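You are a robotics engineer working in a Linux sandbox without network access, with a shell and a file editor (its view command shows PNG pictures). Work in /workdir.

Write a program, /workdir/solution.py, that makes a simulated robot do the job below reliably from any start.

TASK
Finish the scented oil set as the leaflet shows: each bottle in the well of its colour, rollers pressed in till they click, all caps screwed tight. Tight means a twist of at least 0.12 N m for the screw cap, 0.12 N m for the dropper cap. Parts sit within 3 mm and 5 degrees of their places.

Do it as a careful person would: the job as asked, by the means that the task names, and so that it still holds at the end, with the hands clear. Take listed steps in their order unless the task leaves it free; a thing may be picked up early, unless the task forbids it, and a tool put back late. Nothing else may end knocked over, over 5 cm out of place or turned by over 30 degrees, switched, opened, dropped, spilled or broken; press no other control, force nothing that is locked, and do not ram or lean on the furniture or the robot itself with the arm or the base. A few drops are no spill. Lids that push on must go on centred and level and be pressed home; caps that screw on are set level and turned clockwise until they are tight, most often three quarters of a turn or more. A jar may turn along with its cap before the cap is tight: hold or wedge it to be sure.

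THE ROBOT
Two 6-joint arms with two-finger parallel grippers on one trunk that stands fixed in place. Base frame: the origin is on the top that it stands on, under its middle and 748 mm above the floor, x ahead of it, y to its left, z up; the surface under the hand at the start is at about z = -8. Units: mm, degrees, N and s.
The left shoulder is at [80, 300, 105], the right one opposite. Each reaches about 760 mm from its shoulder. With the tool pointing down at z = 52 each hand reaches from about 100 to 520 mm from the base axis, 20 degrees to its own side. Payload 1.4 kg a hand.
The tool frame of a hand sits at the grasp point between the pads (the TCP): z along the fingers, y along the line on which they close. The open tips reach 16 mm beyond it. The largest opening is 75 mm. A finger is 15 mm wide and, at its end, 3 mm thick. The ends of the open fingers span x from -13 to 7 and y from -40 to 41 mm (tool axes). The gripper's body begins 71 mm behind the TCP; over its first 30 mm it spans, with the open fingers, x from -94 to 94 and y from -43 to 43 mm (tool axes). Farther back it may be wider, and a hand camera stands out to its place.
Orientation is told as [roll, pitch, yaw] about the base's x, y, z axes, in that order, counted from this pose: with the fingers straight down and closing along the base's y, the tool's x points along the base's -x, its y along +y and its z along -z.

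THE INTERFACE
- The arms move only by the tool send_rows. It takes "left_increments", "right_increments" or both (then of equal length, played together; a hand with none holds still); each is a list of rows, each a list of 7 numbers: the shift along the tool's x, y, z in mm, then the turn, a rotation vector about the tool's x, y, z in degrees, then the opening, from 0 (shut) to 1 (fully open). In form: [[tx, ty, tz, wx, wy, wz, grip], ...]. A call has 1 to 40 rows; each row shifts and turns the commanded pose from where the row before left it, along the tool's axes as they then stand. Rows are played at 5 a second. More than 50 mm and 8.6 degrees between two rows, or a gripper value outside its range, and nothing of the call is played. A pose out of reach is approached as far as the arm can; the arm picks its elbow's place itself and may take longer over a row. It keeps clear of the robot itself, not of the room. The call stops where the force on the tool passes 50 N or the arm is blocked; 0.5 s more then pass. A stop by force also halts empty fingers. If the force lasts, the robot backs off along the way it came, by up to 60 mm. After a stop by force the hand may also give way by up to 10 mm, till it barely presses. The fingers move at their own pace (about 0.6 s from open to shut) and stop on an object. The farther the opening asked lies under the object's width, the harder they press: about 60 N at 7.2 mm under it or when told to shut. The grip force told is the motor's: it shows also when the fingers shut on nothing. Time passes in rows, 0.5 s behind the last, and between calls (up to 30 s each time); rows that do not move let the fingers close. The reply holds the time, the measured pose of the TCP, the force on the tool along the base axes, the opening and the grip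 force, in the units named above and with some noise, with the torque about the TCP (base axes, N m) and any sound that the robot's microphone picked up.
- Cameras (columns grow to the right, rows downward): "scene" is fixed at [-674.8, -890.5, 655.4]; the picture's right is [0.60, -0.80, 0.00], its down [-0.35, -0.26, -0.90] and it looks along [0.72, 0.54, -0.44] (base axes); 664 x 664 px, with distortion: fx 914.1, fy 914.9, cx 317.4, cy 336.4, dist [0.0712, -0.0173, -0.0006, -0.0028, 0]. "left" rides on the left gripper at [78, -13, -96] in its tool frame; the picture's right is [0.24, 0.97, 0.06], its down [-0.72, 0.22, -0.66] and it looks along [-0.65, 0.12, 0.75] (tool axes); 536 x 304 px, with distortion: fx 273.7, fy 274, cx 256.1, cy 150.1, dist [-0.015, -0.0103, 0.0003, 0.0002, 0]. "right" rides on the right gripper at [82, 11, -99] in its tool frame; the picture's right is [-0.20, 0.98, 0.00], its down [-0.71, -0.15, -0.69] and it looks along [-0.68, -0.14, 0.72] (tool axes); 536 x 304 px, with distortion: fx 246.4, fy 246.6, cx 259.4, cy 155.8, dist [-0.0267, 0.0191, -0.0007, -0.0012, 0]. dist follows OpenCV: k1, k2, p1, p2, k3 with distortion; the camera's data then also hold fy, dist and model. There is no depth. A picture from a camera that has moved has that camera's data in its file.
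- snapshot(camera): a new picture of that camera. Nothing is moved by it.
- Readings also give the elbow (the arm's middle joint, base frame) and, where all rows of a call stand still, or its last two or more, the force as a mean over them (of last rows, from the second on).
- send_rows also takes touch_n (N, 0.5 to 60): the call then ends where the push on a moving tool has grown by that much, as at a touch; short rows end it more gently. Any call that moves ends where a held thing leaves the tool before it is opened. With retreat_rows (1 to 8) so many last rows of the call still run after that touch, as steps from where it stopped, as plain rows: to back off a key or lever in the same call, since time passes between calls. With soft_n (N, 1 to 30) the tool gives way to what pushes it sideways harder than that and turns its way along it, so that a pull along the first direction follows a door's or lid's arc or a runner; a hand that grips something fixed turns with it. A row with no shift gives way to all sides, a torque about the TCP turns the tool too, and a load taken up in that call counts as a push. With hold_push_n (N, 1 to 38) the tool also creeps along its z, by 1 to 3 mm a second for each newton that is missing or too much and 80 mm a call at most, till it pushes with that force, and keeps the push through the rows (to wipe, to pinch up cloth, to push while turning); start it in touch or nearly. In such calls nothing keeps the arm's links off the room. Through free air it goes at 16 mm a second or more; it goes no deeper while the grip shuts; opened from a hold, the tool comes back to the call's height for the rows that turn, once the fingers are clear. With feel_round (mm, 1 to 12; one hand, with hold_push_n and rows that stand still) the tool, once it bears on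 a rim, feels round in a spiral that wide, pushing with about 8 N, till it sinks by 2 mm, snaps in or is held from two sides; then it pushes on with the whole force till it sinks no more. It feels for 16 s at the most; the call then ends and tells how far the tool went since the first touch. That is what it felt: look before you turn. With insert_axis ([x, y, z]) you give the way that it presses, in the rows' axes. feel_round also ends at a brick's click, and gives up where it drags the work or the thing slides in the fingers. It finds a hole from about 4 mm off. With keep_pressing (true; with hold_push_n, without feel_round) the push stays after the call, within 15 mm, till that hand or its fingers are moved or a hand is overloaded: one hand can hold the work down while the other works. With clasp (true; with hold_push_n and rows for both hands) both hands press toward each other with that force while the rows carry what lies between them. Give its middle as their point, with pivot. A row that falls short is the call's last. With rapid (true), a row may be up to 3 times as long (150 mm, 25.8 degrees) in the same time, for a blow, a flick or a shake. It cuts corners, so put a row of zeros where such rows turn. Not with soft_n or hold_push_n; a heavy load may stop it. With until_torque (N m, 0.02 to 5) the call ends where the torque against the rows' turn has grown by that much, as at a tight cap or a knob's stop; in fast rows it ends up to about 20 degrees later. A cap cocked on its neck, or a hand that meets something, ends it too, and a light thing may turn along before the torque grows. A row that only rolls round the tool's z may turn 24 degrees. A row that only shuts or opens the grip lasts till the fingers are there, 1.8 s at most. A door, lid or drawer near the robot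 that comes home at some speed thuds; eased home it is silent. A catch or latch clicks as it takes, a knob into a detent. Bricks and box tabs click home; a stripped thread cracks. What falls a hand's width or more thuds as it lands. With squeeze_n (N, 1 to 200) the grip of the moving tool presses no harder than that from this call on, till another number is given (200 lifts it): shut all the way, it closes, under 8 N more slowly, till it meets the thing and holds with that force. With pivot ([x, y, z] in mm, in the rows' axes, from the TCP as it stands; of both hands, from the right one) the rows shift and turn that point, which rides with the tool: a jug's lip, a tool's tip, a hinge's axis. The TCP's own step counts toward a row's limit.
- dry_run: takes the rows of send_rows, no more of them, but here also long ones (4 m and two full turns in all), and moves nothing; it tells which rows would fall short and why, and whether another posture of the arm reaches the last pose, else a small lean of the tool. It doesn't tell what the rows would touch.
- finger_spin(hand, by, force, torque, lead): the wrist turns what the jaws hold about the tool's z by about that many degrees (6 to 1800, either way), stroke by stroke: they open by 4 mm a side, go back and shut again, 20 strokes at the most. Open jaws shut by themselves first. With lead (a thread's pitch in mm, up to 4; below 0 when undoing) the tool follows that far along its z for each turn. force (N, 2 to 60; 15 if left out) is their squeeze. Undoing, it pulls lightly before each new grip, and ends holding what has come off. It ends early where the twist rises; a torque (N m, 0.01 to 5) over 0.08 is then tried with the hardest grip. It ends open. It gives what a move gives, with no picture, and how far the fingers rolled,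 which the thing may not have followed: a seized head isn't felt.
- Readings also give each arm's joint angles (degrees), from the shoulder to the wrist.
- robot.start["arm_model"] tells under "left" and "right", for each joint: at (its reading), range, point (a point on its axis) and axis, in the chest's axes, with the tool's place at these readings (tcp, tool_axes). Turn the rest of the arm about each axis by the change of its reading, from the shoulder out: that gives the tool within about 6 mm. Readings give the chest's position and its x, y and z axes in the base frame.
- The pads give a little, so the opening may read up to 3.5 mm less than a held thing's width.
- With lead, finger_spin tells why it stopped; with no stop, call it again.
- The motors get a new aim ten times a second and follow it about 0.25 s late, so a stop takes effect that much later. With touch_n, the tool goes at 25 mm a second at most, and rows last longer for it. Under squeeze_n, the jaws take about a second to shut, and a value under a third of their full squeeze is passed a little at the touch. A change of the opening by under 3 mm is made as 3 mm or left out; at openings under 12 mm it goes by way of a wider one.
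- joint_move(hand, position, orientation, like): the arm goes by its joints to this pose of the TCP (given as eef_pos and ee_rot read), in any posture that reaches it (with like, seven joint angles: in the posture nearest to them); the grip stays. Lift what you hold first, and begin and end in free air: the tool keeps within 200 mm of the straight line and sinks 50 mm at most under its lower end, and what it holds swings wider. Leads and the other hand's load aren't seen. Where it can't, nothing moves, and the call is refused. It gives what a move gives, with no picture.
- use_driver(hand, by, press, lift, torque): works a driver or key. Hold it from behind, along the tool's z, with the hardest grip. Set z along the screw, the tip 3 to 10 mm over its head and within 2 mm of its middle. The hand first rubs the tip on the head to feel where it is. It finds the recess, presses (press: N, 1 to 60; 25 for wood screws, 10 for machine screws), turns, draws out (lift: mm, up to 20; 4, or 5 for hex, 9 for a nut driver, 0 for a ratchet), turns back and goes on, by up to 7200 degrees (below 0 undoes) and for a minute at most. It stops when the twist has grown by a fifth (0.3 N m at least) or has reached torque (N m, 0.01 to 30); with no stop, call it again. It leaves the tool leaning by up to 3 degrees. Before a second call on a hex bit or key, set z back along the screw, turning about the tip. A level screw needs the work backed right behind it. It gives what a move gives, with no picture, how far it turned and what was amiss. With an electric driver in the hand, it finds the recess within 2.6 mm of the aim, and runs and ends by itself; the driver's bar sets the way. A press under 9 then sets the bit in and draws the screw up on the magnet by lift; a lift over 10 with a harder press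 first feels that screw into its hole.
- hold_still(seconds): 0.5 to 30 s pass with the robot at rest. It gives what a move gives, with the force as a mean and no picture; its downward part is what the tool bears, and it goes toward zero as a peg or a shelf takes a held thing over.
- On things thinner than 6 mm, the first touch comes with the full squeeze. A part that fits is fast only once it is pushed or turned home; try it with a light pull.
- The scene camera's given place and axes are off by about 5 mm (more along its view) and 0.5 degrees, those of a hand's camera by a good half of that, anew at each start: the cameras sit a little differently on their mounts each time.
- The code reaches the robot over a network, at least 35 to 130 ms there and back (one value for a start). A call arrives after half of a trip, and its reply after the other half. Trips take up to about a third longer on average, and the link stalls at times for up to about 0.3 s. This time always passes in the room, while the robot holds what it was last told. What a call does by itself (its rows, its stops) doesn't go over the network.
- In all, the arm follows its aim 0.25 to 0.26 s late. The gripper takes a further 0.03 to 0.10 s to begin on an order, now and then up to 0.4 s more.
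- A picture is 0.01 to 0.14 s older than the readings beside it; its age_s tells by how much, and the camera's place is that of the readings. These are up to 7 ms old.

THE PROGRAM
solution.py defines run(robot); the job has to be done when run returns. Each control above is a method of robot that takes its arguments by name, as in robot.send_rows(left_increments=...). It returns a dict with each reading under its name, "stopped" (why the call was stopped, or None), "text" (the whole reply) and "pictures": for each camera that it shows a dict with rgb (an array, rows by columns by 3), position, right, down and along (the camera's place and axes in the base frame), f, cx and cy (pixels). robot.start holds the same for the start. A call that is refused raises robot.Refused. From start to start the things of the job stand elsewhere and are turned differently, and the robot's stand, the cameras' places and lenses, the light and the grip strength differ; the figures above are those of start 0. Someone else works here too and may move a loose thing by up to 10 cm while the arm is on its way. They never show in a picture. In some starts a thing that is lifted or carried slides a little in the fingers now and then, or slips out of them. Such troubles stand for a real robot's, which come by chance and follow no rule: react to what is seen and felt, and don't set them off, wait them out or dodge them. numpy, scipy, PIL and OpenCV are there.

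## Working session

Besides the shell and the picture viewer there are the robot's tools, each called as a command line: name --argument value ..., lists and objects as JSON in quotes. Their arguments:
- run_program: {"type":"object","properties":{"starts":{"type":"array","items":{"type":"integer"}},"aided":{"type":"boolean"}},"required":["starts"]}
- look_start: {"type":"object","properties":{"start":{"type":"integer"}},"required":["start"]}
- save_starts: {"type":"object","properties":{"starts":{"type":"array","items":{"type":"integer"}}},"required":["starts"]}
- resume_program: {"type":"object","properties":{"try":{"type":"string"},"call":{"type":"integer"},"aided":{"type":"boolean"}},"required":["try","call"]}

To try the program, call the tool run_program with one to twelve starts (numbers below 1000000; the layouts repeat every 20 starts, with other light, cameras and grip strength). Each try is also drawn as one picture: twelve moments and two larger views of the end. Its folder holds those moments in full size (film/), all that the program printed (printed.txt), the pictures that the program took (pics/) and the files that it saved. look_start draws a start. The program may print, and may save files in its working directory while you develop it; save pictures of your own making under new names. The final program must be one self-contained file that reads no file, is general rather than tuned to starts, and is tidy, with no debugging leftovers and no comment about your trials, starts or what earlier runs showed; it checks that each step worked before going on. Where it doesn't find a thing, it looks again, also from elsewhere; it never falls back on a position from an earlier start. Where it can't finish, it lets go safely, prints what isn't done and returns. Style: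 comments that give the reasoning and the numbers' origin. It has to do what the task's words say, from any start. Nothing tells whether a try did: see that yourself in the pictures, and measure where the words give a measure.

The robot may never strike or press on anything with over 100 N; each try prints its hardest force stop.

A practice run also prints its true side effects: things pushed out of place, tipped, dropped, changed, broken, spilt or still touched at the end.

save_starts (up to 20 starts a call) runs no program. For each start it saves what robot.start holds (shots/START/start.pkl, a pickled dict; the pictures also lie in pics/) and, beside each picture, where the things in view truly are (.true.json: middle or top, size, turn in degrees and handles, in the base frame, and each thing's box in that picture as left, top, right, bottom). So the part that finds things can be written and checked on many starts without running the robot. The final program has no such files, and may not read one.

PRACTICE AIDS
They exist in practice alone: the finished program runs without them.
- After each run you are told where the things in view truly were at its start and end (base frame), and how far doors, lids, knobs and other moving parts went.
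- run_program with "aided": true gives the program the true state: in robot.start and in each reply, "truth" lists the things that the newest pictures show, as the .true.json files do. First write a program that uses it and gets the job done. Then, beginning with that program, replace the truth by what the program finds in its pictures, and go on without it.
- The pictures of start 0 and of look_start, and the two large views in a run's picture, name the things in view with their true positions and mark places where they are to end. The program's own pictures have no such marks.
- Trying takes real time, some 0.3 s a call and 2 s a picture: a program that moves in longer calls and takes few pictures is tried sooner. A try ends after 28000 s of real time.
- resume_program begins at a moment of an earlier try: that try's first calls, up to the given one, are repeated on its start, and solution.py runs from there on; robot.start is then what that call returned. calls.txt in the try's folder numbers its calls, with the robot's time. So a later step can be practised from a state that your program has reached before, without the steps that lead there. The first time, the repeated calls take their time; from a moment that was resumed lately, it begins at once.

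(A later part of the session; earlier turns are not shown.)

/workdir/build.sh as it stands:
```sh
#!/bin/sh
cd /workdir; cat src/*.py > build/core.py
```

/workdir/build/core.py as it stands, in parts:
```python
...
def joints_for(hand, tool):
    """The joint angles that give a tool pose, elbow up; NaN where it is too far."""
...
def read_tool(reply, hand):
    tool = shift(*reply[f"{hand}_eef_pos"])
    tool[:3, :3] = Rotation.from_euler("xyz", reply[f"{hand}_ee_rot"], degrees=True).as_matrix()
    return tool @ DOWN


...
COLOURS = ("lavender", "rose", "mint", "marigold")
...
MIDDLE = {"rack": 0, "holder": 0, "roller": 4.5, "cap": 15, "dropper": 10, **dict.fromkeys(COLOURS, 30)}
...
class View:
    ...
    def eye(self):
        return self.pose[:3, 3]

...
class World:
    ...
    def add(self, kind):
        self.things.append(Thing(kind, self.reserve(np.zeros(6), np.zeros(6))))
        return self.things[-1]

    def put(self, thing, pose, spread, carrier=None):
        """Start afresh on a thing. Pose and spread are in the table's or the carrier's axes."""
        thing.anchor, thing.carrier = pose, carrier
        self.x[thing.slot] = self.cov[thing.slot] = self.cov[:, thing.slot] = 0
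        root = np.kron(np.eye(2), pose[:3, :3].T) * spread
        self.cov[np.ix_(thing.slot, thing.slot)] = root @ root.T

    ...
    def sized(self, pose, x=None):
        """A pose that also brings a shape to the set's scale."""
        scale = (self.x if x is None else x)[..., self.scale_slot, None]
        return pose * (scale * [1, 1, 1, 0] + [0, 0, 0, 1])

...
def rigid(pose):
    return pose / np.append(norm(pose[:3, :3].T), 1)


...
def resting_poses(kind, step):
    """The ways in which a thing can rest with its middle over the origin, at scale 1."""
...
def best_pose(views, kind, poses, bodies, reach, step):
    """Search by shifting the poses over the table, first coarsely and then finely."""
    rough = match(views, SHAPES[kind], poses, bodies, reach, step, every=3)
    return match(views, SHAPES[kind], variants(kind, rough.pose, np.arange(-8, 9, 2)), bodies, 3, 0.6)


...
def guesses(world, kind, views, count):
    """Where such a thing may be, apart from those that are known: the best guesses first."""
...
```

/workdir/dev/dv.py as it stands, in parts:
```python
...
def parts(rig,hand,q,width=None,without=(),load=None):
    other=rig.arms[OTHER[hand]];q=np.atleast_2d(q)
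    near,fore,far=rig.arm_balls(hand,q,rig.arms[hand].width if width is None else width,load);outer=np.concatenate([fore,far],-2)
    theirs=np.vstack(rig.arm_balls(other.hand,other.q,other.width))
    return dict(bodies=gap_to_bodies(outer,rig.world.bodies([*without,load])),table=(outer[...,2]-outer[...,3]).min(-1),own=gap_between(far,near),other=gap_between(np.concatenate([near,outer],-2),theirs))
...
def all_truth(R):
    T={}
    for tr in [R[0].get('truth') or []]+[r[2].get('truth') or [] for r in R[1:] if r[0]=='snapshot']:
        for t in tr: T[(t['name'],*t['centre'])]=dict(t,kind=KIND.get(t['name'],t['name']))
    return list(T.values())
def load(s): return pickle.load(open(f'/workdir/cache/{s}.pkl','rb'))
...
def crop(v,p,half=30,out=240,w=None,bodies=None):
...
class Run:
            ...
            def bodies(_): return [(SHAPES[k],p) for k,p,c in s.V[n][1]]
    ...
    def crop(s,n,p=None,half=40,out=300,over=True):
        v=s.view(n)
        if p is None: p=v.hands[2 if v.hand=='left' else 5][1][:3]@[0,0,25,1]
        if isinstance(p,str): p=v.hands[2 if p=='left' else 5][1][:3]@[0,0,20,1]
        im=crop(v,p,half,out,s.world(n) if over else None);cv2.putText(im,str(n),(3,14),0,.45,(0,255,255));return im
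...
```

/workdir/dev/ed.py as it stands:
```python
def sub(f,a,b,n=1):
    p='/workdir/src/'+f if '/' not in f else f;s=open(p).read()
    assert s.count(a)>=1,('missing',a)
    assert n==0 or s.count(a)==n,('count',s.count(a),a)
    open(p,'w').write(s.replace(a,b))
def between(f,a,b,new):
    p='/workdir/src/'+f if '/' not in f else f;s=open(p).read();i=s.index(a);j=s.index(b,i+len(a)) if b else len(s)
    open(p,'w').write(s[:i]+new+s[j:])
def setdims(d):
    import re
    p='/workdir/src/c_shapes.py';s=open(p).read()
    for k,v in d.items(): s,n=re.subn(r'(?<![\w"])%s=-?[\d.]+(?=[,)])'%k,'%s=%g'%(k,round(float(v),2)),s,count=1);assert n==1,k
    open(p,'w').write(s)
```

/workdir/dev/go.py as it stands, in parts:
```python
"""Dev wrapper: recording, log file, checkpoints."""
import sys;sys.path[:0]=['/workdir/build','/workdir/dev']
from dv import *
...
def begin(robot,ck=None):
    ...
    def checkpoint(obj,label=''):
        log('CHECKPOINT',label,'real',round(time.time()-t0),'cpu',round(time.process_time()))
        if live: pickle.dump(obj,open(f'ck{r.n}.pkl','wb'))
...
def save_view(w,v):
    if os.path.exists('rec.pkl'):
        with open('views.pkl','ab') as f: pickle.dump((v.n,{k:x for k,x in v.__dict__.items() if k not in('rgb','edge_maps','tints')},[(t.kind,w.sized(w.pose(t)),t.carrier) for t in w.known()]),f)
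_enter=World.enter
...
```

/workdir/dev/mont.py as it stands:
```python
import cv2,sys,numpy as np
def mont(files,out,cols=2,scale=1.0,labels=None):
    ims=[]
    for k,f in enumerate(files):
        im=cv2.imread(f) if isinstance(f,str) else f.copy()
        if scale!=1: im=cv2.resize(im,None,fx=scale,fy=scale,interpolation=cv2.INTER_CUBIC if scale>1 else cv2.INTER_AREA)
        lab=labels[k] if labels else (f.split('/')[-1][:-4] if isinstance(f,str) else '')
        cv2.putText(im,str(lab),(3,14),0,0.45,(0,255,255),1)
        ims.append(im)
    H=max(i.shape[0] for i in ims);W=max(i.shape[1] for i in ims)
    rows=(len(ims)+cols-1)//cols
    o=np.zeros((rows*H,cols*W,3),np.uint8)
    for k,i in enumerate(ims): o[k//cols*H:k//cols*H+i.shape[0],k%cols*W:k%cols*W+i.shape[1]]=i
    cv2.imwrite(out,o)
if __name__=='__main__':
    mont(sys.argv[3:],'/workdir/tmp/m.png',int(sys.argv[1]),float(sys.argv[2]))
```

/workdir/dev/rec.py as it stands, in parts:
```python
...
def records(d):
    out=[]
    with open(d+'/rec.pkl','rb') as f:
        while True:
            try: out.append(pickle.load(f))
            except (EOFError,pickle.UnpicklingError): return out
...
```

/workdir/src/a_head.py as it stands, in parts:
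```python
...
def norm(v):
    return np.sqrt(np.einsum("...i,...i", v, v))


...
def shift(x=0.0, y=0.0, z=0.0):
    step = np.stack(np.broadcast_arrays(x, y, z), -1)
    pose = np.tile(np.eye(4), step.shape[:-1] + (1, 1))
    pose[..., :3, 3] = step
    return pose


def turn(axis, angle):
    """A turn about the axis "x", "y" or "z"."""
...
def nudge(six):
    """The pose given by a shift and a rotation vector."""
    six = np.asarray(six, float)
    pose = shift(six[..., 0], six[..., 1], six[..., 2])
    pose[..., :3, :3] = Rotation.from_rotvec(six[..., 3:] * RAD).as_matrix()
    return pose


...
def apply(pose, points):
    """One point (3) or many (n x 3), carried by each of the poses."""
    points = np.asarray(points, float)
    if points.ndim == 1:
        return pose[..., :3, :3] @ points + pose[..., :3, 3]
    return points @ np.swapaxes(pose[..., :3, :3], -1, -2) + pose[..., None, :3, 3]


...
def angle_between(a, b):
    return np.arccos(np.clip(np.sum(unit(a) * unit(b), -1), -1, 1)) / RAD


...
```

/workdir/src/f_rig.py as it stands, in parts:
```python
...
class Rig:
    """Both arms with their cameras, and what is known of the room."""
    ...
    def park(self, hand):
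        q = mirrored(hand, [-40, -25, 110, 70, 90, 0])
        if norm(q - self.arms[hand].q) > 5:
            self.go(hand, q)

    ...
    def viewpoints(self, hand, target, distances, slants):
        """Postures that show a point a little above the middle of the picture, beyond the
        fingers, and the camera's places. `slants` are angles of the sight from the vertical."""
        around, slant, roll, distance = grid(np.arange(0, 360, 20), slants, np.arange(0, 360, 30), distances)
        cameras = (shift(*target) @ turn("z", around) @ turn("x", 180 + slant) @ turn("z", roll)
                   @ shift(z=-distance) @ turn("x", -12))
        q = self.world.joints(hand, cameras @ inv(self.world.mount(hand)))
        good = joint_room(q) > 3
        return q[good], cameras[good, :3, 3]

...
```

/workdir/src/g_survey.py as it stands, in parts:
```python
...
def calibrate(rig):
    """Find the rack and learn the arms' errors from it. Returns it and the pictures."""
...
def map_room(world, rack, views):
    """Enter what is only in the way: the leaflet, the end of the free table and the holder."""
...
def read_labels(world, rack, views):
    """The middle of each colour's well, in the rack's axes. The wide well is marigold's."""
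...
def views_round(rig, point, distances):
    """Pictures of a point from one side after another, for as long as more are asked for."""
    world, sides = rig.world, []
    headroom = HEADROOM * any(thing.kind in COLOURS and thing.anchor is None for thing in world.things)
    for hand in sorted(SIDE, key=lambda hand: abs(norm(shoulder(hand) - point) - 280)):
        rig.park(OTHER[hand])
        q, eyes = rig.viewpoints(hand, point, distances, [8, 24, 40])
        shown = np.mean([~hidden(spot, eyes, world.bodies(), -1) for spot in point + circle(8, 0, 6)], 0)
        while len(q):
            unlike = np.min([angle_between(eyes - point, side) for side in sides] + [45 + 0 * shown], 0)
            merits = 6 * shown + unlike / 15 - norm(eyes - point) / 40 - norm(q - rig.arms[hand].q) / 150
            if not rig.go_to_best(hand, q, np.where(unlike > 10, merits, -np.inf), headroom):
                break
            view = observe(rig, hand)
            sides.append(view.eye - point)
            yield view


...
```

View /workdir/tmp/m.png

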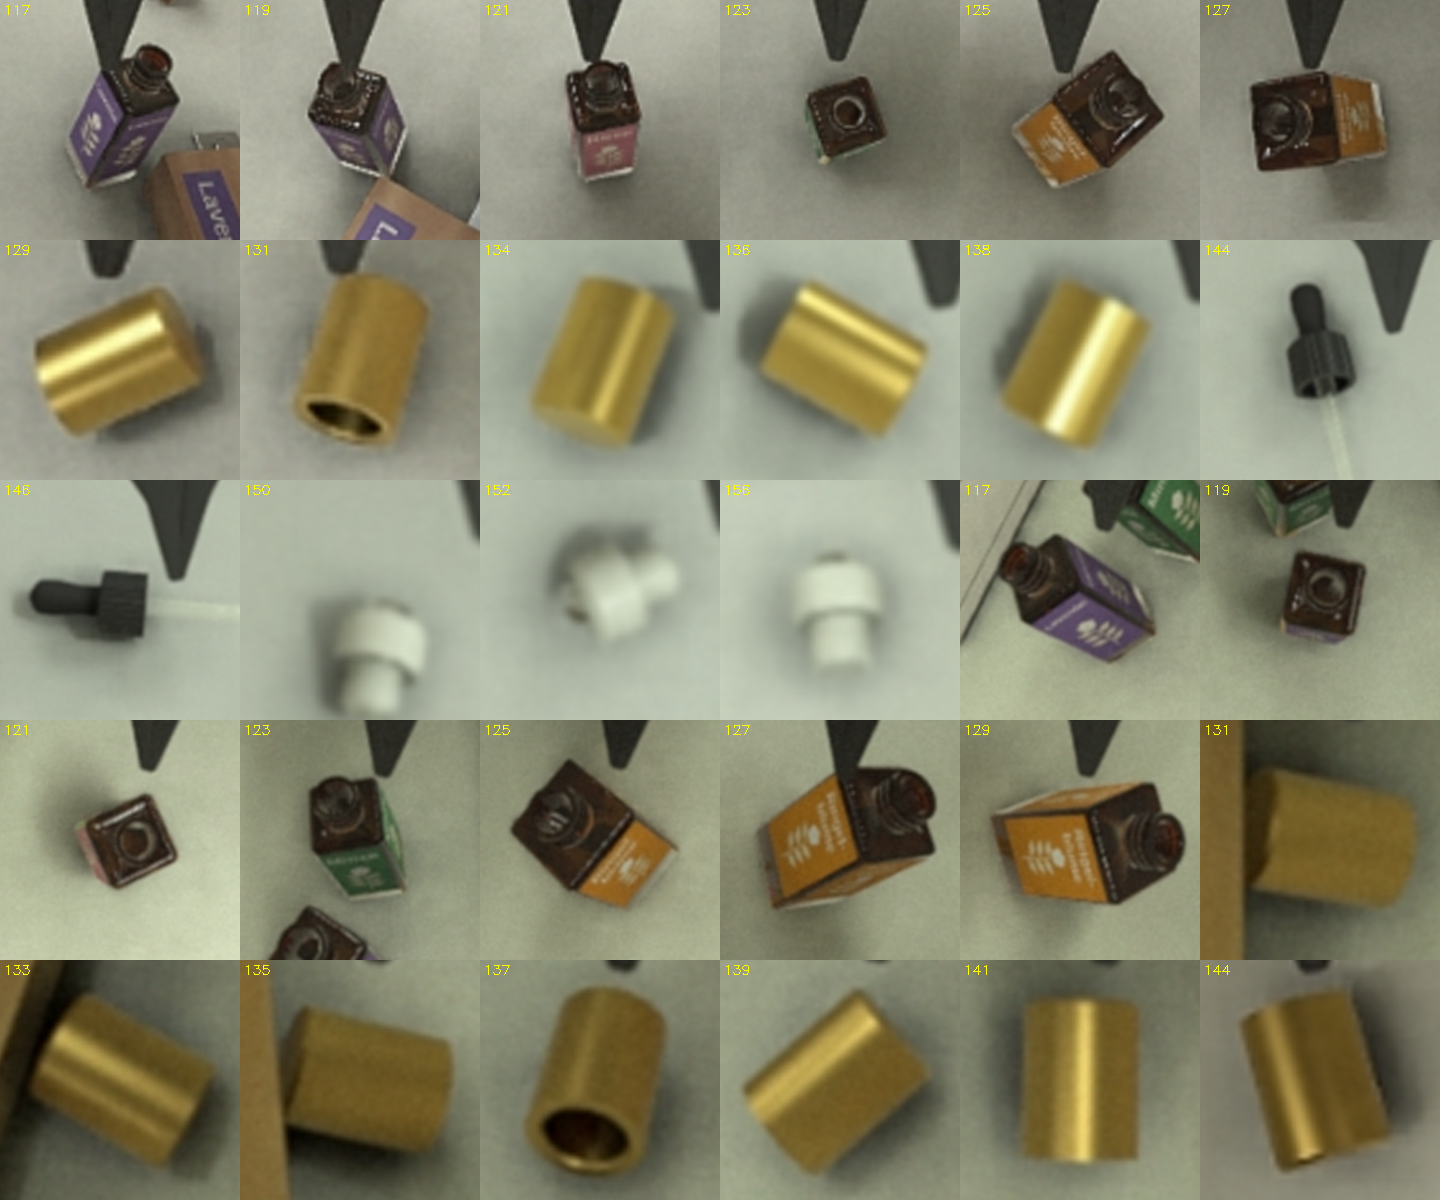

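```bash
cd /workdir; cat > tmp/p.py <<'E'
import sys;sys.path.insert(0,'dev')
from ed import *
sub('g_survey.py','distances, [8, 24, 40])','distances, [12, 28, 40, 52])')
sub('g_survey.py','[45 + 0 * shown]','[70 + 0 * shown]')
sub('g_survey.py','''            merits = 6 * shown + unlike / 15 - norm(eyes - point) / 40 - norm(q - rig.arms[hand].q) / 150
''','''            merits = (7 * shown + unlike / 15 - np.abs(angle_between(eyes - point, Z) - 38) / 15
                      - norm(eyes - point) / 40 - norm(q - rig.arms[hand].q) / 200)
''')
sub('f_rig.py','turn("x", -12))','turn("x", -15))')
E
python3 tmp/p.py; ./build.sh
cat > solution.py <<'E'
import sys;sys.path[:0]=['/workdir/build','/workdir/dev']
from go import *
def strip(V):
    for v in V: v.__dict__.pop('edge_maps',0);v.__dict__.pop('tints',0)
    return V
def run(robot):
    t=time.time();r=begin(robot);rig=Rig(r);w=rig.world
    rig.rack,views=calibrate(rig);map_room(w,rig.rack,views);rig.wells=read_labels(w,rig.rack,views)
    rig.parts={k:[w.add(k) for _ in range(n)] for k,n in (*[(c,1) for c in COLOURS],('cap',3),('dropper',1),('roller',3))}
    TR=all_truth(records('.'));data=[];f=open('data.pkl','wb')
    for k,T in rig.parts.items():
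        lost=list(T);tr=[t for t in TR if t['kind']==k];false=4 if k=='roller' else 1 if k in('cap','dropper') else 0;tried=[]
        for g in guesses(w,k,views,8+3*len(T)):
            p=apply(g.pose,MIDDLE[k]*Z)
            if any(norm(p-o)<22 for o in tried): continue
            hit=[t for t in tr if norm(p[:2]-t['centre'][:2])<(32 if k=='dropper' else 20)]
            if not hit:
                if not false: continue
                false-=1
            tried.append(p)
            V=list(itertools.islice(views_round(rig,p,[165,195,235,290,360]),3 if hit and k not in COLOURS else 2))
            pickle.dump(dict(kind=k,p=p,hit=hit[:1],views=strip(V),bodies=w.bodies(),w=w),f)
            if hit and V:
                tr.remove(hit[0]);m=best_pose(V,k,shift(*p[:2])@w.sized(np.eye(4))@resting_poses(k,10),w.bodies(),13,1.0)
                w.put(lost.pop(),rigid(m.pose),[2,2,.2,0,0,5])
        if lost: print('MISS',k)
    rig.park('left');rig.park('right');core.checkpoint(rig);f.close();pickle.dump(strip(views),open('sv.pkl','wb'))
    print(round(time.time()-t),r.n)
E
```

```text
(no output)
```

run_program --starts '[10,0,3,9,5,13,16,18]' --aided true

```text
start 10: the program ran to its end; ended at 388 s after 205 calls; force stops 0; side effects: none; picture: runs/014_start10/film.png
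truly, at the start (base frame, mm): lavender oil bottle middle [255.0, 235.0, 27.0], turned 10.0 degrees; rose oil bottle middle [319.0, 339.0, 27.0], turned 52.0 degrees; mint oil bottle middle [399.0, 252.0, 27.0], turned 139.0 degrees; marigold oil bottle middle [455.0, 400.0, 28.0], turned -13.0 degrees; roller insert middle [247.0, -318.0, 1.0], turned 64.0 degrees; screw cap middle [282.0, -129.0, 5.0], turned -19.0 degrees; roller insert middle [273.0, -78.0, 1.0], turned -137.0 degrees; screw cap middle [206.0, 87.0, 5.0], turned -159.0 degrees; roller insert middle [224.0, -81.0, 1.0], turned 156.0 degrees; screw cap middle [453.0, -19.0, 5.0], turned -117.0 degrees; dropper cap middle [427.0, -319.0, 6.0], turned -45.0 degrees; leaflet middle [618.0, 139.0, 131.0], turned -86.0 degrees; lavender jar middle [618.0, -433.0, 57.0], turned -55.0 degrees; mint jar middle [703.0, -341.0, 68.0], turned -145.0 degrees; camomile jar middle [672.0, 576.0, 68.0], turned -111.0 degrees
truly, at the end (base frame, mm): lavender oil bottle middle [255.0, 235.0, 27.0], turned 10.0 degrees; rose oil bottle middle [319.0, 339.0, 27.0], turned 52.0 degrees; mint oil bottle middle [399.0, 252.0, 27.0], turned 139.0 degrees; marigold oil bottle middle [455.0, 400.0, 28.0], turned -13.0 degrees; roller insert middle [247.0, -318.0, 1.0], turned 64.0 degrees; screw cap middle [282.0, -129.0, 5.0], turned -19.0 degrees; roller insert middle [273.0, -78.0, 1.0], turned -137.0 degrees; screw cap middle [206.0, 87.0, 5.0], turned -159.0 degrees; roller insert middle [224.0, -81.0, 1.0], turned 156.0 degrees; screw cap middle [453.0, -19.0, 5.0], turned -117.0 degrees; dropper cap middle [427.0, -319.0, 6.0], turned -45.0 degrees; lavender jar middle [618.0, -433.0, 57.0], turned -55.0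 degrees
363 205

start 0: the program ran to its end; ended at 401 s after 203 calls; force stops 0; side effects: none; picture: runs/014_start0/film.png
truly, at the start (base frame, mm): lavender oil bottle middle [445.0, -69.0, 25.0], turned -160.0 degrees; rose oil bottle middle [180.0, -6.0, 25.0], turned -168.0 degrees; mint oil bottle middle [222.0, 9.0, 25.0], turned -88.0 degrees; marigold oil bottle middle [388.0, 117.0, 27.0], turned -35.0 degrees; screw cap middle [122.0, -543.0, 3.0], turned 76.0 degrees; roller insert middle [416.0, -208.0, -1.0], turned -83.0 degrees; screw cap middle [310.0, -224.0, 3.0], turned -91.0 degrees; roller insert middle [221.0, -379.0, -1.0], turned -42.0 degrees; screw cap middle [203.0, -531.0, 3.0], turned -143.0 degrees; dropper cap middle [335.0, -338.0, 4.0], turned -168.0 degrees; leaflet middle [561.0, -281.0, 133.0], turned -109.0 degrees; camomile jar middle [712.0, 309.0, 67.0], turned -70.0 degrees; mint jar middle [559.0, -597.0, 67.0], turned -170.0 degrees
truly, at the end (base frame, mm): lavender oil bottle middle [445.0, -69.0, 25.0], turned -160.0 degrees; rose oil bottle middle [180.0, -6.0, 25.0], turned -168.0 degrees; mint oil bottle middle [222.0, 9.0, 25.0], turned -88.0 degrees; marigold oil bottle middle [388.0, 117.0, 27.0], turned -35.0 degrees; screw cap middle [122.0, -543.0, 3.0], turned 76.0 degrees; roller insert middle [416.0, -208.0, -1.0], turned -83.0 degrees; screw cap middle [310.0, -224.0, 3.0], turned -91.0 degrees; roller insert middle [221.0, -379.0, -1.0], turned -42.0 degrees; screw cap middle [203.0, -531.0, 3.0], turned -143.0 degrees; dropper cap middle [335.0, -338.0, 4.0], turned -168.0 degrees; leaflet middle [561.0, -281.0, 133.0], turned -109.0 degrees; mint jar middle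 [559.0, -597.0, 67.0], turned -170.0 degrees; lavender jar middle [455.0, -739.0, 62.0], turned -129.0 degrees
369 203

start 3: the program ran to its end; ended at 411 s after 205 calls; force stops 0; side effects: none; picture: runs/014_start3/film.png
truly, at the start (base frame, mm): lavender oil bottle middle [404.0, 75.0, 30.0], turned -34.0 degrees; rose oil bottle middle [507.0, 371.0, 30.0], turned -45.0 degrees; mint oil bottle middle [284.0, 151.0, 30.0], turned -83.0 degrees; marigold oil bottle middle [195.0, 109.0, 32.0], turned -91.0 degrees; roller insert middle [431.0, -180.0, 4.0], turned 157.0 degrees; screw cap middle [422.0, -70.0, 8.0], turned -55.0 degrees; roller insert middle [513.0, 9.0, 4.0], turned 23.0 degrees; screw cap middle [233.0, -187.0, 8.0], turned -13.0 degrees; roller insert middle [252.0, 108.0, 4.0], turned -117.0 degrees; screw cap middle [231.0, 46.0, 8.0], turned 73.0 degrees; dropper cap middle [337.0, -124.0, 9.0], turned 139.0 degrees; mint jar middle [686.0, -288.0, 68.0], turned -154.0 degrees; lavender jar middle [642.0, -456.0, 60.0], turned -39.0 degrees; leaflet middle [649.0, 26.0, 128.0], turned -89.0 degrees
truly, at the end (base frame, mm): lavender oil bottle middle [404.0, 75.0, 30.0], turned -34.0 degrees; rose oil bottle middle [507.0, 371.0, 30.0], turned -45.0 degrees; mint oil bottle middle [284.0, 151.0, 30.0], turned -83.0 degrees; marigold oil bottle middle [195.0, 109.0, 32.0], turned -91.0 degrees; roller insert middle [431.0, -180.0, 4.0], turned 157.0 degrees; screw cap middle [422.0, -70.0, 8.0], turned -55.0 degrees; roller insert middle [513.0, 9.0, 4.0], turned 23.0 degrees; screw cap middle [233.0, -187.0, 8.0], turned -13.0 degrees; roller insert middle [252.0, 108.0, 4.0], turned -117.0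 degrees; screw cap middle [231.0, 46.0, 8.0], turned 73.0 degrees; dropper cap middle [337.0, -124.0, 9.0], turned 139.0 degrees; lavender jar middle [642.0, -456.0, 60.0], turned -39.0 degrees
372 205

start 9: the program ran to its end; ended at 395 s after 203 calls; force stops 0; side effects: none; picture: runs/014_start9/film.png
truly, at the start (base frame, mm): lavender oil bottle middle [489.0, 178.0, 35.0], turned -43.0 degrees; rose oil bottle middle [351.0, 298.0, 35.0], turned -166.0 degrees; mint oil bottle middle [474.0, 133.0, 35.0], turned 86.0 degrees; marigold oil bottle middle [621.0, 331.0, 38.0], turned -131.0 degrees; roller insert middle [358.0, -88.0, 8.0], turned -31.0 degrees; screw cap middle [397.0, 3.0, 12.0], turned -20.0 degrees; roller insert middle [182.0, 20.0, 8.0], turned -58.0 degrees; screw cap middle [255.0, 102.0, 12.0], turned -122.0 degrees; roller insert middle [400.0, 82.0, 8.0], turned -58.0 degrees; screw cap middle [123.0, -75.0, 12.0], turned -4.0 degrees; dropper cap middle [387.0, -293.0, 13.0], turned -128.0 degrees; mint jar middle [604.0, -403.0, 76.0], turned -153.0 degrees; lavender jar middle [620.0, -561.0, 67.0], turned -138.0 degrees; leaflet middle [655.0, -22.0, 141.0], turned -95.0 degrees
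truly, at the end (base frame, mm): lavender oil bottle middle [489.0, 178.0, 35.0], turned -43.0 degrees; rose oil bottle middle [351.0, 298.0, 35.0], turned -166.0 degrees; mint oil bottle middle [474.0, 133.0, 35.0], turned 86.0 degrees; marigold oil bottle middle [621.0, 331.0, 38.0], turned -131.0 degrees; roller insert middle [358.0, -88.0, 8.0], turned -31.0 degrees; screw cap middle [397.0, 3.0, 12.0], turned -20.0 degrees; roller insert middle [182.0, 20.0, 8.0], turned -58.0 degrees; screw cap middle [255.0, 102.0, 12.0], turned -122.0 degrees; roller insert middle [400.0, 82.0, 8.0], turned -58.0 degrees; screw cap middle [123.0, -75.0, 12.0], turned -4.0 degrees; dropper cap middle [387.0, -293.0, 13.0], turned -128.0 degrees; mint jar middle [604.0, -403.0, 76.0], turned -153.0 degrees; lavender jar middle [620.0, -561.0, 67.0], turned -138.0 degrees
366 203

start 5: the program ran to its end; ended at 357 s after 202 calls; force stops 0; side effects: none; picture: runs/014_start5/film.png
truly, at the start (base frame, mm): lavender oil bottle middle [82.0, 125.0, 29.0], turned 166.0 degrees; rose oil bottle middle [167.0, 189.0, 29.0], turned -163.0 degrees; mint oil bottle middle [166.0, 32.0, 29.0], turned -67.0 degrees; marigold oil bottle middle [299.0, 151.0, 31.0], turned 115.0 degrees; roller insert middle [147.0, -155.0, 2.0], turned 68.0 degrees; screw cap middle [148.0, -206.0, 6.0], turned -37.0 degrees; roller insert middle [92.0, -447.0, 2.0], turned -30.0 degrees; screw cap middle [204.0, -377.0, 6.0], turned -100.0 degrees; roller insert middle [138.0, -87.0, 2.0], turned -105.0 degrees; screw cap middle [372.0, -311.0, 6.0], turned -54.0 degrees; dropper cap middle [328.0, -72.0, 7.0], turned 7.0 degrees; camomile jar middle [568.0,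 393.0, 71.0], turned -110.0 degrees; leaflet middle [554.0, -126.0, 127.0], turned -99.0 degrees; mint jar middle [606.0, -473.0, 71.0], turned -70.0 degrees; lavender jar middle [544.0, -624.0, 60.0], turned -46.0 degrees
truly, at the end (base frame, mm): lavender oil bottle middle [82.0, 125.0, 29.0], turned 166.0 degrees; rose oil bottle middle [167.0, 189.0, 29.0], turned -163.0 degrees; mint oil bottle middle [166.0, 32.0, 29.0], turned -67.0 degrees; marigold oil bottle middle [299.0, 151.0, 31.0], turned 115.0 degrees; roller insert middle [147.0, -155.0, 2.0], turned 68.0 degrees; screw cap middle [148.0, -206.0, 6.0], turned -37.0 degrees; screw cap middle [204.0, -377.0, 6.0], turned -100.0 degrees; roller insert middle [138.0, -87.0, 2.0], turned -105.0 degrees; screw cap middle [372.0, -311.0, 6.0], turned -54.0 degrees; dropper cap middle [328.0, -72.0, 7.0], turned 7.0 degrees; lavender jar middle [544.0, -624.0, 60.0], turned -46.0 degrees; rose petal jar middle [589.0, -989.0, 60.0], turned -83.0 degrees; camomile jar middle [568.0, 393.0, 71.0], turned -110.0 degrees; mint jar middle [606.0, -473.0, 71.0], turned -70.0 degrees; elderflower jar middle [579.0, -1094.0, 71.0], turned -100.0 degrees
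360 202

start 13: the program crashed; ended at 401 s after 193 calls; force stops 0; side effects: none; picture: runs/014_start13/film.png
truly, at the start (base frame, mm): lavender oil bottle middle [317.0, 72.0, 33.0], turned -40.0 degrees; rose oil bottle middle [246.0, 342.0, 33.0], turned -104.0 degrees; mint oil bottle middle [36.0, 106.0, 33.0], turned -159.0 degrees; marigold oil bottle middle [358.0, 463.0, 36.0], turned 43.0 degrees; roller insert middle [116.0, 80.0, 5.0], turned 119.0 degrees; screw cap middle [391.0, -173.0, 9.0], turned 33.0 degrees; screw cap middle [391.0, 45.0, 9.0], turned 124.0 degrees; screw cap middle [279.0, -140.0, 9.0], turned 93.0 degrees; dropper cap middle [105.0, -101.0, 10.0], turned -125.0 degrees; leaflet middle [524.0, 150.0, 138.0], turned -72.0 degrees; lavender jar middle [703.0, -386.0, 64.0], turned -13.0 degrees; mint jar middle [724.0, -228.0, 73.0], turned -109.0 degrees; camomile jar middle [465.0, 707.0, 73.0], turned -22.0 degrees
truly, at the end (base frame, mm): lavender oil bottle middle [317.0, 72.0, 33.0], turned -40.0 degrees; rose oil bottle middle [246.0, 342.0, 33.0], turned -104.0 degrees; mint oil bottle middle [36.0, 106.0, 33.0], turned -159.0 degrees; marigold oil bottle middle [358.0, 463.0, 36.0], turned 43.0 degrees; roller insert middle [116.0, 80.0, 5.0], turned 119.0 degrees; screw cap middle [391.0, -173.0, 9.0], turned 33.0 degrees; screw cap middle [391.0, 45.0, 9.0], turned 124.0 degrees; screw cap middle [279.0, -140.0, 9.0], turned 93.0 degrees; dropper cap middle [105.0, -101.0, 10.0], turned -125.0 degrees
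Traceback (most recent call last):
  File "solution.py", line 21, in run
    V=list(itertools.islice(views_round(rig,p,[165,195,235,290,360]),3 if hit and k not in COLOURS else 2))
  File "/workdir/build/core.py", line 1459, in views_round
    rig.park(OTHER[hand])
    ~~~~~~~~^^^^^^^^^^^^^
  File "/workdir/build/core.py", line 1260, in park
    self.go(hand, q)
    ~~~~~~~^^^^^^^^^
  File "/workdir/build/core.py", line 1255, in go
    self.arms[hand].follow(self.route(hand, q) + [q])
                           ~~~~~~~~~~^^^^^^^^^
  File "/workdir/build/core.py", line 1246, in route
    raise NoWay(f"no free way for the {hand} arm")
core.NoWay: no free way for the left arm

start 16: the program ran to its end; ended at 385 s after 201 calls; force stops 0; side effects: none; picture: runs/014_start16/film.png
truly, at the start (base frame, mm): lavender oil bottle middle [444.0, 139.0, 28.0], turned -35.0 degrees; rose oil bottle middle [359.0, 188.0, 28.0], turned 125.0 degrees; mint oil bottle middle [224.0, 187.0, 28.0], turned 140.0 degrees; marigold oil bottle middle [287.0, 456.0, 30.0], turned 176.0 degrees; roller insert middle [184.0, -178.0, 3.0], turned -177.0 degrees; screw cap middle [248.0, 13.0, 7.0], turned 164.0 degrees; roller insert middle [270.0, -130.0, 3.0], turned -95.0 degrees; screw cap middle [482.0, -59.0, 7.0], turned 17.0 degrees; roller insert middle [220.0, -46.0, 3.0], turned 179.0 degrees; screw cap middle [442.0, -14.0, 7.0], turned -83.0 degrees; dropper cap middle [162.0, -258.0, 8.0], turned 58.0 degrees; mint jar middle [675.0, -242.0, 65.0], turned -36.0 degrees; leaflet middle [620.0, 102.0, 129.0], turned -88.0 degrees; lavender jar middle [754.0, -435.0, 64.0], turned -59.0 degrees; camomile jar middle [585.0, 643.0, 65.0], turned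 -59.0 degrees
truly, at the end (base frame, mm): lavender oil bottle middle [444.0, 139.0, 28.0], turned -35.0 degrees; mint oil bottle middle [224.0, 187.0, 28.0], turned 140.0 degrees; marigold oil bottle middle [287.0, 456.0, 30.0], turned 176.0 degrees; roller insert middle [184.0, -178.0, 3.0], turned -177.0 degrees; screw cap middle [248.0, 13.0, 7.0], turned 164.0 degrees; roller insert middle [270.0, -130.0, 3.0], turned -95.0 degrees; screw cap middle [482.0, -59.0, 7.0], turned 17.0 degrees; roller insert middle [220.0, -46.0, 3.0], turned 179.0 degrees; screw cap middle [442.0, -14.0, 7.0], turned -83.0 degrees; dropper cap middle [173.0, -325.0, 7.0], turned 137.0 degrees; camomile jar middle [585.0, 643.0, 65.0], turned -59.0 degrees
344 201

start 18: the program ran to its end; ended at 390 s after 205 calls; force stops 0; side effects: none; picture: runs/014_start18/film.png
truly, at the start (base frame, mm): lavender oil bottle middle [375.0, 255.0, 32.0], turned -158.0 degrees; rose oil bottle middle [437.0, 406.0, 32.0], turned 129.0 degrees; mint oil bottle middle [268.0, 321.0, 32.0], turned 51.0 degrees; marigold oil bottle middle [378.0, 95.0, 34.0], turned 86.0 degrees; roller insert middle [438.0, 180.0, 3.0], turned 102.0 degrees; screw cap middle [190.0, -263.0, 7.0], turned -16.0 degrees; roller insert middle [375.0, 212.0, 3.0], turned -110.0 degrees; screw cap middle [202.0, -62.0, 7.0], turned -67.0 degrees; roller insert middle [17.0, -139.0, 3.0], turned 49.0 degrees; screw cap middle [190.0, 70.0, 7.0], turned 79.0 degrees; dropper cap middle [382.0, 18.0, 9.0], turned -36.0 degrees; mint jar middle [601.0, -281.0, 69.0], turned -117.0 degrees; leaflet middle [573.0, 123.0, 125.0], turned -98.0 degrees; lavender jar middle [598.0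, -420.0, 57.0], turned -106.0 degrees
truly, at the end (base frame, mm): lavender oil bottle middle [375.0, 255.0, 32.0], turned -158.0 degrees; rose oil bottle middle [437.0, 406.0, 32.0], turned 129.0 degrees; mint oil bottle middle [268.0, 321.0, 32.0], turned 51.0 degrees; marigold oil bottle middle [378.0, 95.0, 34.0], turned 86.0 degrees; roller insert middle [438.0, 180.0, 3.0], turned 102.0 degrees; screw cap middle [190.0, -263.0, 7.0], turned -16.0 degrees; roller insert middle [375.0, 212.0, 3.0], turned -110.0 degrees; screw cap middle [202.0, -62.0, 7.0], turned -67.0 degrees; roller insert middle [17.0, -139.0, 3.0], turned 49.0 degrees; screw cap middle [190.0, 70.0, 7.0], turned 79.0 degrees; dropper cap middle [382.0, 18.0, 9.0], turned -36.0 degrees; lavender jar middle [598.0, -420.0, 57.0], turned -106.0 degrees; mint jar middle [601.0, -281.0, 69.0], turned -117.0 degrees
361 205
```

```bash
cd /workdir; cat >> dev/dv.py <<'E'
def stream(p):
    out=[]
    with open(p,'rb') as f:
        while True:
            try: out.append(pickle.load(f))
            except (EOFError,pickle.UnpicklingError): return out
E
cat > tmp/b.py <<'E'
import sys;sys.path.insert(0,'dev')
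from dv import *
ims=[];fs=[]
for s in (10,0,3,9,5,13,16,18):
    for d in stream(f'runs/014_start{s}/data.pkl'):
        if d['kind']=='roller':
            for v in d['views'][:3 if d['hit'] else 1]:
                im=crop(v,d['p'],20,125);cv2.putText(im,f"{s}:{v.n}",(2,10),0,.35,(0,0,255));(ims if d['hit'] else fs).append(im)
mont(ims+fs,'tmp/m.png',12,1)
R=records('runs/014_start16');last=None
for n,r in enumerate(R):
    if n and r[0]=='snapshot':
        for t in r[2]['truth']:
            if t['name']=='dropper cap' and t['centre']!=last: last=t['centre'];print(n,last,t['yaw'])
for n in range(140,165):
    if R[n][0]!='snapshot': print(n,R[n][2]['right_eef_pos'],end='; ')
E
python3 tmp/b.py
```

```text
4 [162.0, -258.0, 8.0] 58.0
156 [173.0, -325.0, 7.0] 137.0
141 [463.4, -56.5, 62.0]; 143 [491.0, -61.0, 68.6]; 145 [449.2, -13.7, 61.4]; 147 [420.5, 15.3, 65.8]; 149 [445.9, -17.3, 65.2]; 151 [215.2, -644.8, 63.7]; 153 [144.8, -654.4, 43.3]; 155 [178.6, -286.7, 43.4]; 157 [175.3, -233.4, 61.7]; 159 [191.5, -275.5, 48.1]; 161 [219.8, -432.9, 189.5]; 162 [219.8, -432.9, 189.5]; 164 [219.8, -432.9, 189.5]; 
```

View /workdir/tmp/m.png

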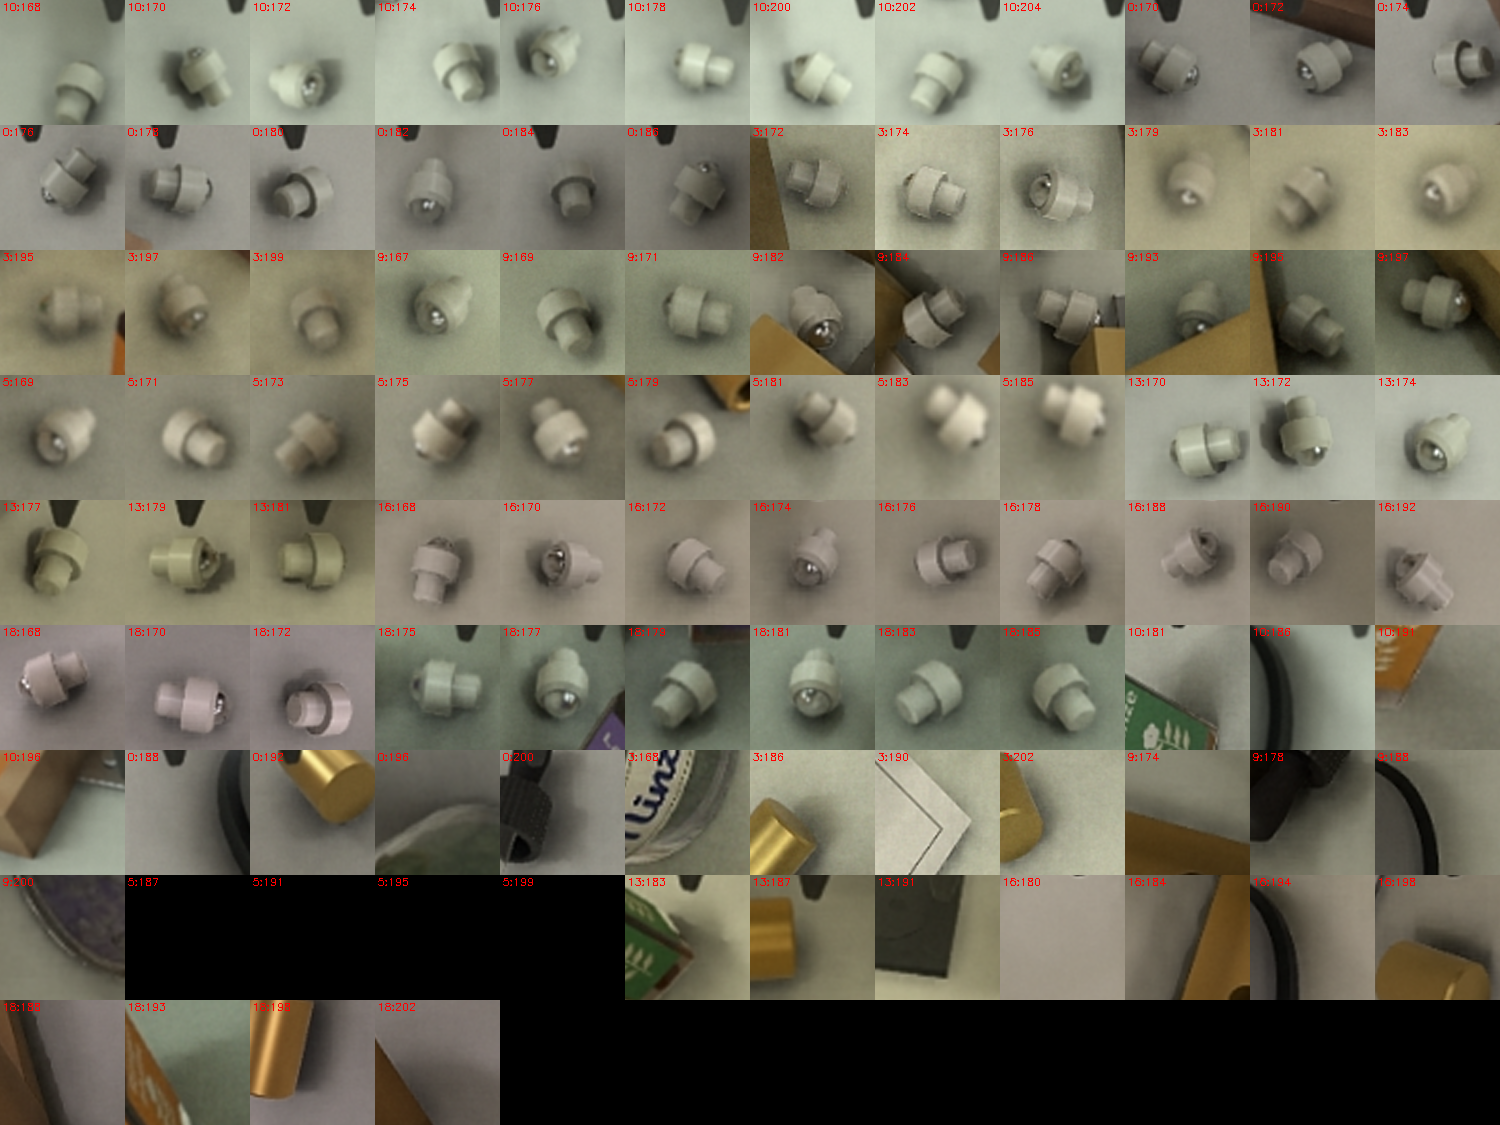

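```bash
cd /workdir; cat > tmp/b.py <<'E'
import sys;sys.path.insert(0,'dev')
from dv import *
R=records('runs/014_start5');cmd=None
for n,r in enumerate(R):
    if not n: continue
    if r[0]=='joint_move' and r[1]['hand']=='right': cmd=read_tool({'right_eef_pos':r[1]['position'],'right_ee_rot':r[1]['orientation']},'right')
    if 'right_increments' in r[1]:
        for row in r[1]['right_increments']: cmd=cmd@nudge(row[:6])
        if 176<n<190: print(n,len(r[1]['right_increments']),joints_for('right',cmd),r[2]['right_joint angles'],[l for l in r[2]['text'].splitlines() if not l.startswith(('left','right','chest','t:'))])
for s in (10,0,3,9,13,16,18):
    for n,r in enumerate(records(f'runs/014_start{s}')):
        if n and r[0]!='snapshot':
            L=[l for l in r[2]['text'].splitlines() if not l.startswith(('left','right','chest','t:'))]
            if L and n>4 and len(str(L))>60: print(s,n,L)
E
python3 tmp/b.py | cut -c1-600 | head -30
```

```text
178 15 [ 50.56  10.38 119.87  79.67  93.68 103.5 ] [51.0, 9.8, 0.0, 119.3, 80.4, 94.1, 103.0] []
180 15 [-58.31  15.99 120.16  69.88 115.24  31.44] [-57.8, 15.1, 0.0, 119.8, 70.8, 114.7, 31.8] []
182 12 [-96.78  27.97 110.61  78.13  68.11 -50.6 ] [-76.0, 12.4, 0.0, 95.9, 87.3, 92.3, -7.8] []
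184 4 [-107.77   23.77  116.32   73.32   62.38  -42.96] [-82.8, -1.4, 0.0, 104.6, 78.8, 88.7, -0.9] []
186 18 [ -4.85  15.38 109.3   60.35 112.19  26.56] [-67.8, 14.5, 0.0, 86.8, 86.8, 104.6, 10.6] []
188 11 [-20.66  22.5  100.56  75.07  99.72  71.18] [-67.9, 14.7, 0.0, 86.7, 86.8, 104.6, 11.4] []
```

```bash
cd /workdir; cat > tmp/b.py <<'E'
import sys;sys.path.insert(0,'dev')
from dv import *
R=records('runs/014_start5');cmd=None
for n,r in enumerate(R):
    if not n: continue
    if r[0]=='joint_move' and r[1]['hand']=='right': cmd=read_tool({'right_eef_pos':r[1]['position'],'right_ee_rot':r[1]['orientation']},'right')
    if 'right_increments' in r[1]:
        for row in r[1]['right_increments']:
            cmd=cmd@nudge(row[:6])
            if n==182: print('   ',joints_for('right',cmd),cmd[:3,3])
        if 181<n: print(n,cmd[:3,3],r[2]['right_eef_pos'],r[2]['right_force'],r[2]['right_joint angles'],r[2]['t'])
print(R[182][2]['text'])
E
python3 tmp/b.py | cut -c1-200; ls runs/014_start5/film; python3 dev/mont.py 2 0.7 runs/014_start5/film/$(ls runs/014_start5/film | tail -1)
```

```text
    [-62.14  15.17 115.07  73.5  110.44  23.23] [ 108.5  -481.22   47.68]
    [-65.97  14.35 109.98  77.13 105.63  15.02] [ 108.63 -492.13   66.9 ]
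    [-69.8   13.54 104.88  80.75 100.82   6.8 ] [ 106.75 -502.62   87.08]
    [-73.63  12.72  99.79  84.38  96.01  -1.41] [ 103.1  -512.31  107.98]
    [-77.45  11.9   94.7   88.    91.21  -9.62] [  98.04 -520.89  129.42]
    [-80.67  14.58  97.35  86.35  87.36 -16.45] [  91.02 -518.42  109.36]
    [-83.9   17.26 100.    84.71  83.51 -23.28] [  84.47 -514.5    89.67]
    [-87.12  19.94 102.65  83.06  79.66 -30.11] [  78.68 -509.21   70.5 ]
    [-90.34  22.61 105.3   81.42  75.81 -36.94] [  73.93 -502.68   51.99]
    [-93.56  25.29 107.95  79.77  71.96 -43.77] [  70.45 -495.12   34.31]
    [-96.78  27.97 110.61  78.13  68.11 -50.6 ] [  68.44 -486.79   17.62]
    [-96.78  27.97 110.61  78.13  68.11 -50.6 ] [  68.44 -486.79   17.62]
182 [  68.44 -486.79   17.62] [101.6, -517.8, 123.5] [0.4, 1.6, -1.2] [-76.0, 12.4, 0.0, 95.9, 87.3, 92.3, -7.8] 344.2
184 [  55.25 -480.35   18.52] [89.9, -511.3, 133.0] [0.5, -2.4, 1.8] [-82.8, -1.4, 0.0, 104.6, 78.8, 88.7, -0.9] 345.7
186 [ 321.1  -366.89   38.44] [127.3, -555.3, 143.1] [-1.7, 4.0, -1.5] [-67.8, 14.5, 0.0, 86.8, 86.8, 104.6, 10.6] 347.3
188 [ 316.65 -382.89   37.16] [127.9, -555.8, 142.2] [-2.0, 3.6, -2.3] [-67.9, 14.7, 0.0, 86.7, 86.8, 104.6, 11.4] 348.3
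190 [ 487.93 -647.23   57.28] [331.9, -745.9, 129.1] [-0.6, 3.3, -0.4] [-69.1, 60.0, 0.0, 19.0, 83.6, 67.0, 47.6] 350.9
192 [ 484.   -646.47   60.28] [330.0, -744.6, 119.7] [1.6, -3.0, -0.3] [-69.2, 59.7, 0.0, 21.8, 82.7, 67.0, 47.8] 352.0
194 [ 376.12 -372.92   26.21] [325.2, -738.3, 129.5] [0.7, 1.6, 0.4] [-69.3, 59.9, 0.0, 18.7, 85.9, 66.9, 44.1] 353.0
196 [ 389.55 -319.03   65.89] [325.2, -737.1, 127.4] [1.3, -3.5, -0.7] [-69.3, 59.8, 0.0, 19.4, 85.8, 67.0, 44.3] 354.1
198 [ 522.55 -417.36   81.  ] [325.5, -734.7, 122.2] [1.0, -2.8, 0.6] [-69.3, 59.8, 0.0, 20.7, 85.8, 66.6, 44.7] 355.3
200 [ 522.55 -417.36   81.  ] [329.5, -737.9, 134.3] [-0.9, 1.2, -1.3] [-69.0, 59.8, 0.0, 18.0, 85.9, 66.6, 45.3] 356.4
202 [ 219.48 -434.35  188.66] [329.7, -738.6, 137.3] [1.3, -1.6, -0.2] [-69.0, 59.8, 0.0, 17.3, 85.9, 66.6, 44.6] 357.3
t: 344.2
left_eef_pos: [219.6, 432.5, 189.2]
left_ee_rot: [-0.2, -25.4, 40.2]
left_force: [1.2, 1.6, 1.3]
left_moment: [0.03, 0.02, -0.01]
left_grip_width: 0.0
left_grasp_force: 43.2
left_joint angles: [-39.8, -25.6, 0.0, 110.4, 69.9, 90.0, 0.4]
left_elbow: [-12.0, 240.0, 342.9]
right_eef_pos: [101.6, -517.8, 123.5]
right_ee_rot: [-0.1, 15.8, -67.9]
right_force: [0.4, 1.6, -1.2]
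right_moment: [-0.07, 0.09, -0.02]
right_grip_width: 0.0
right_grasp_force: 42.8
right_joint angles: [-76.0, 12.4, 0.0, 95.9, 87.3, 92.3, -7.8]
right_elbow: [79.0, -374.0, 363.0]
right hand out of reach, approached as far as the arm can: row 5 (row 5: joint 4 at its end (1 is at the shoulder); short by 4.0 mm and 1.0 degrees)
right joints allow a turn about the tool's z of: [70.0, -50.0]
chest position: [0.1, -0.2, 105.1]
chest axes: [[1.0, 0.0, 0.0], [0.0, 1.0, 0.0], [0.0, 0.0, 1.0]]
00_0s.png
01_21s.png
02_42s.png
03_61s.png
04_83s.png
05_115s.png
06_130s.png
07_163s.png
08_210s.png
09_252s.png
10_308s.png
11_357s.png
```

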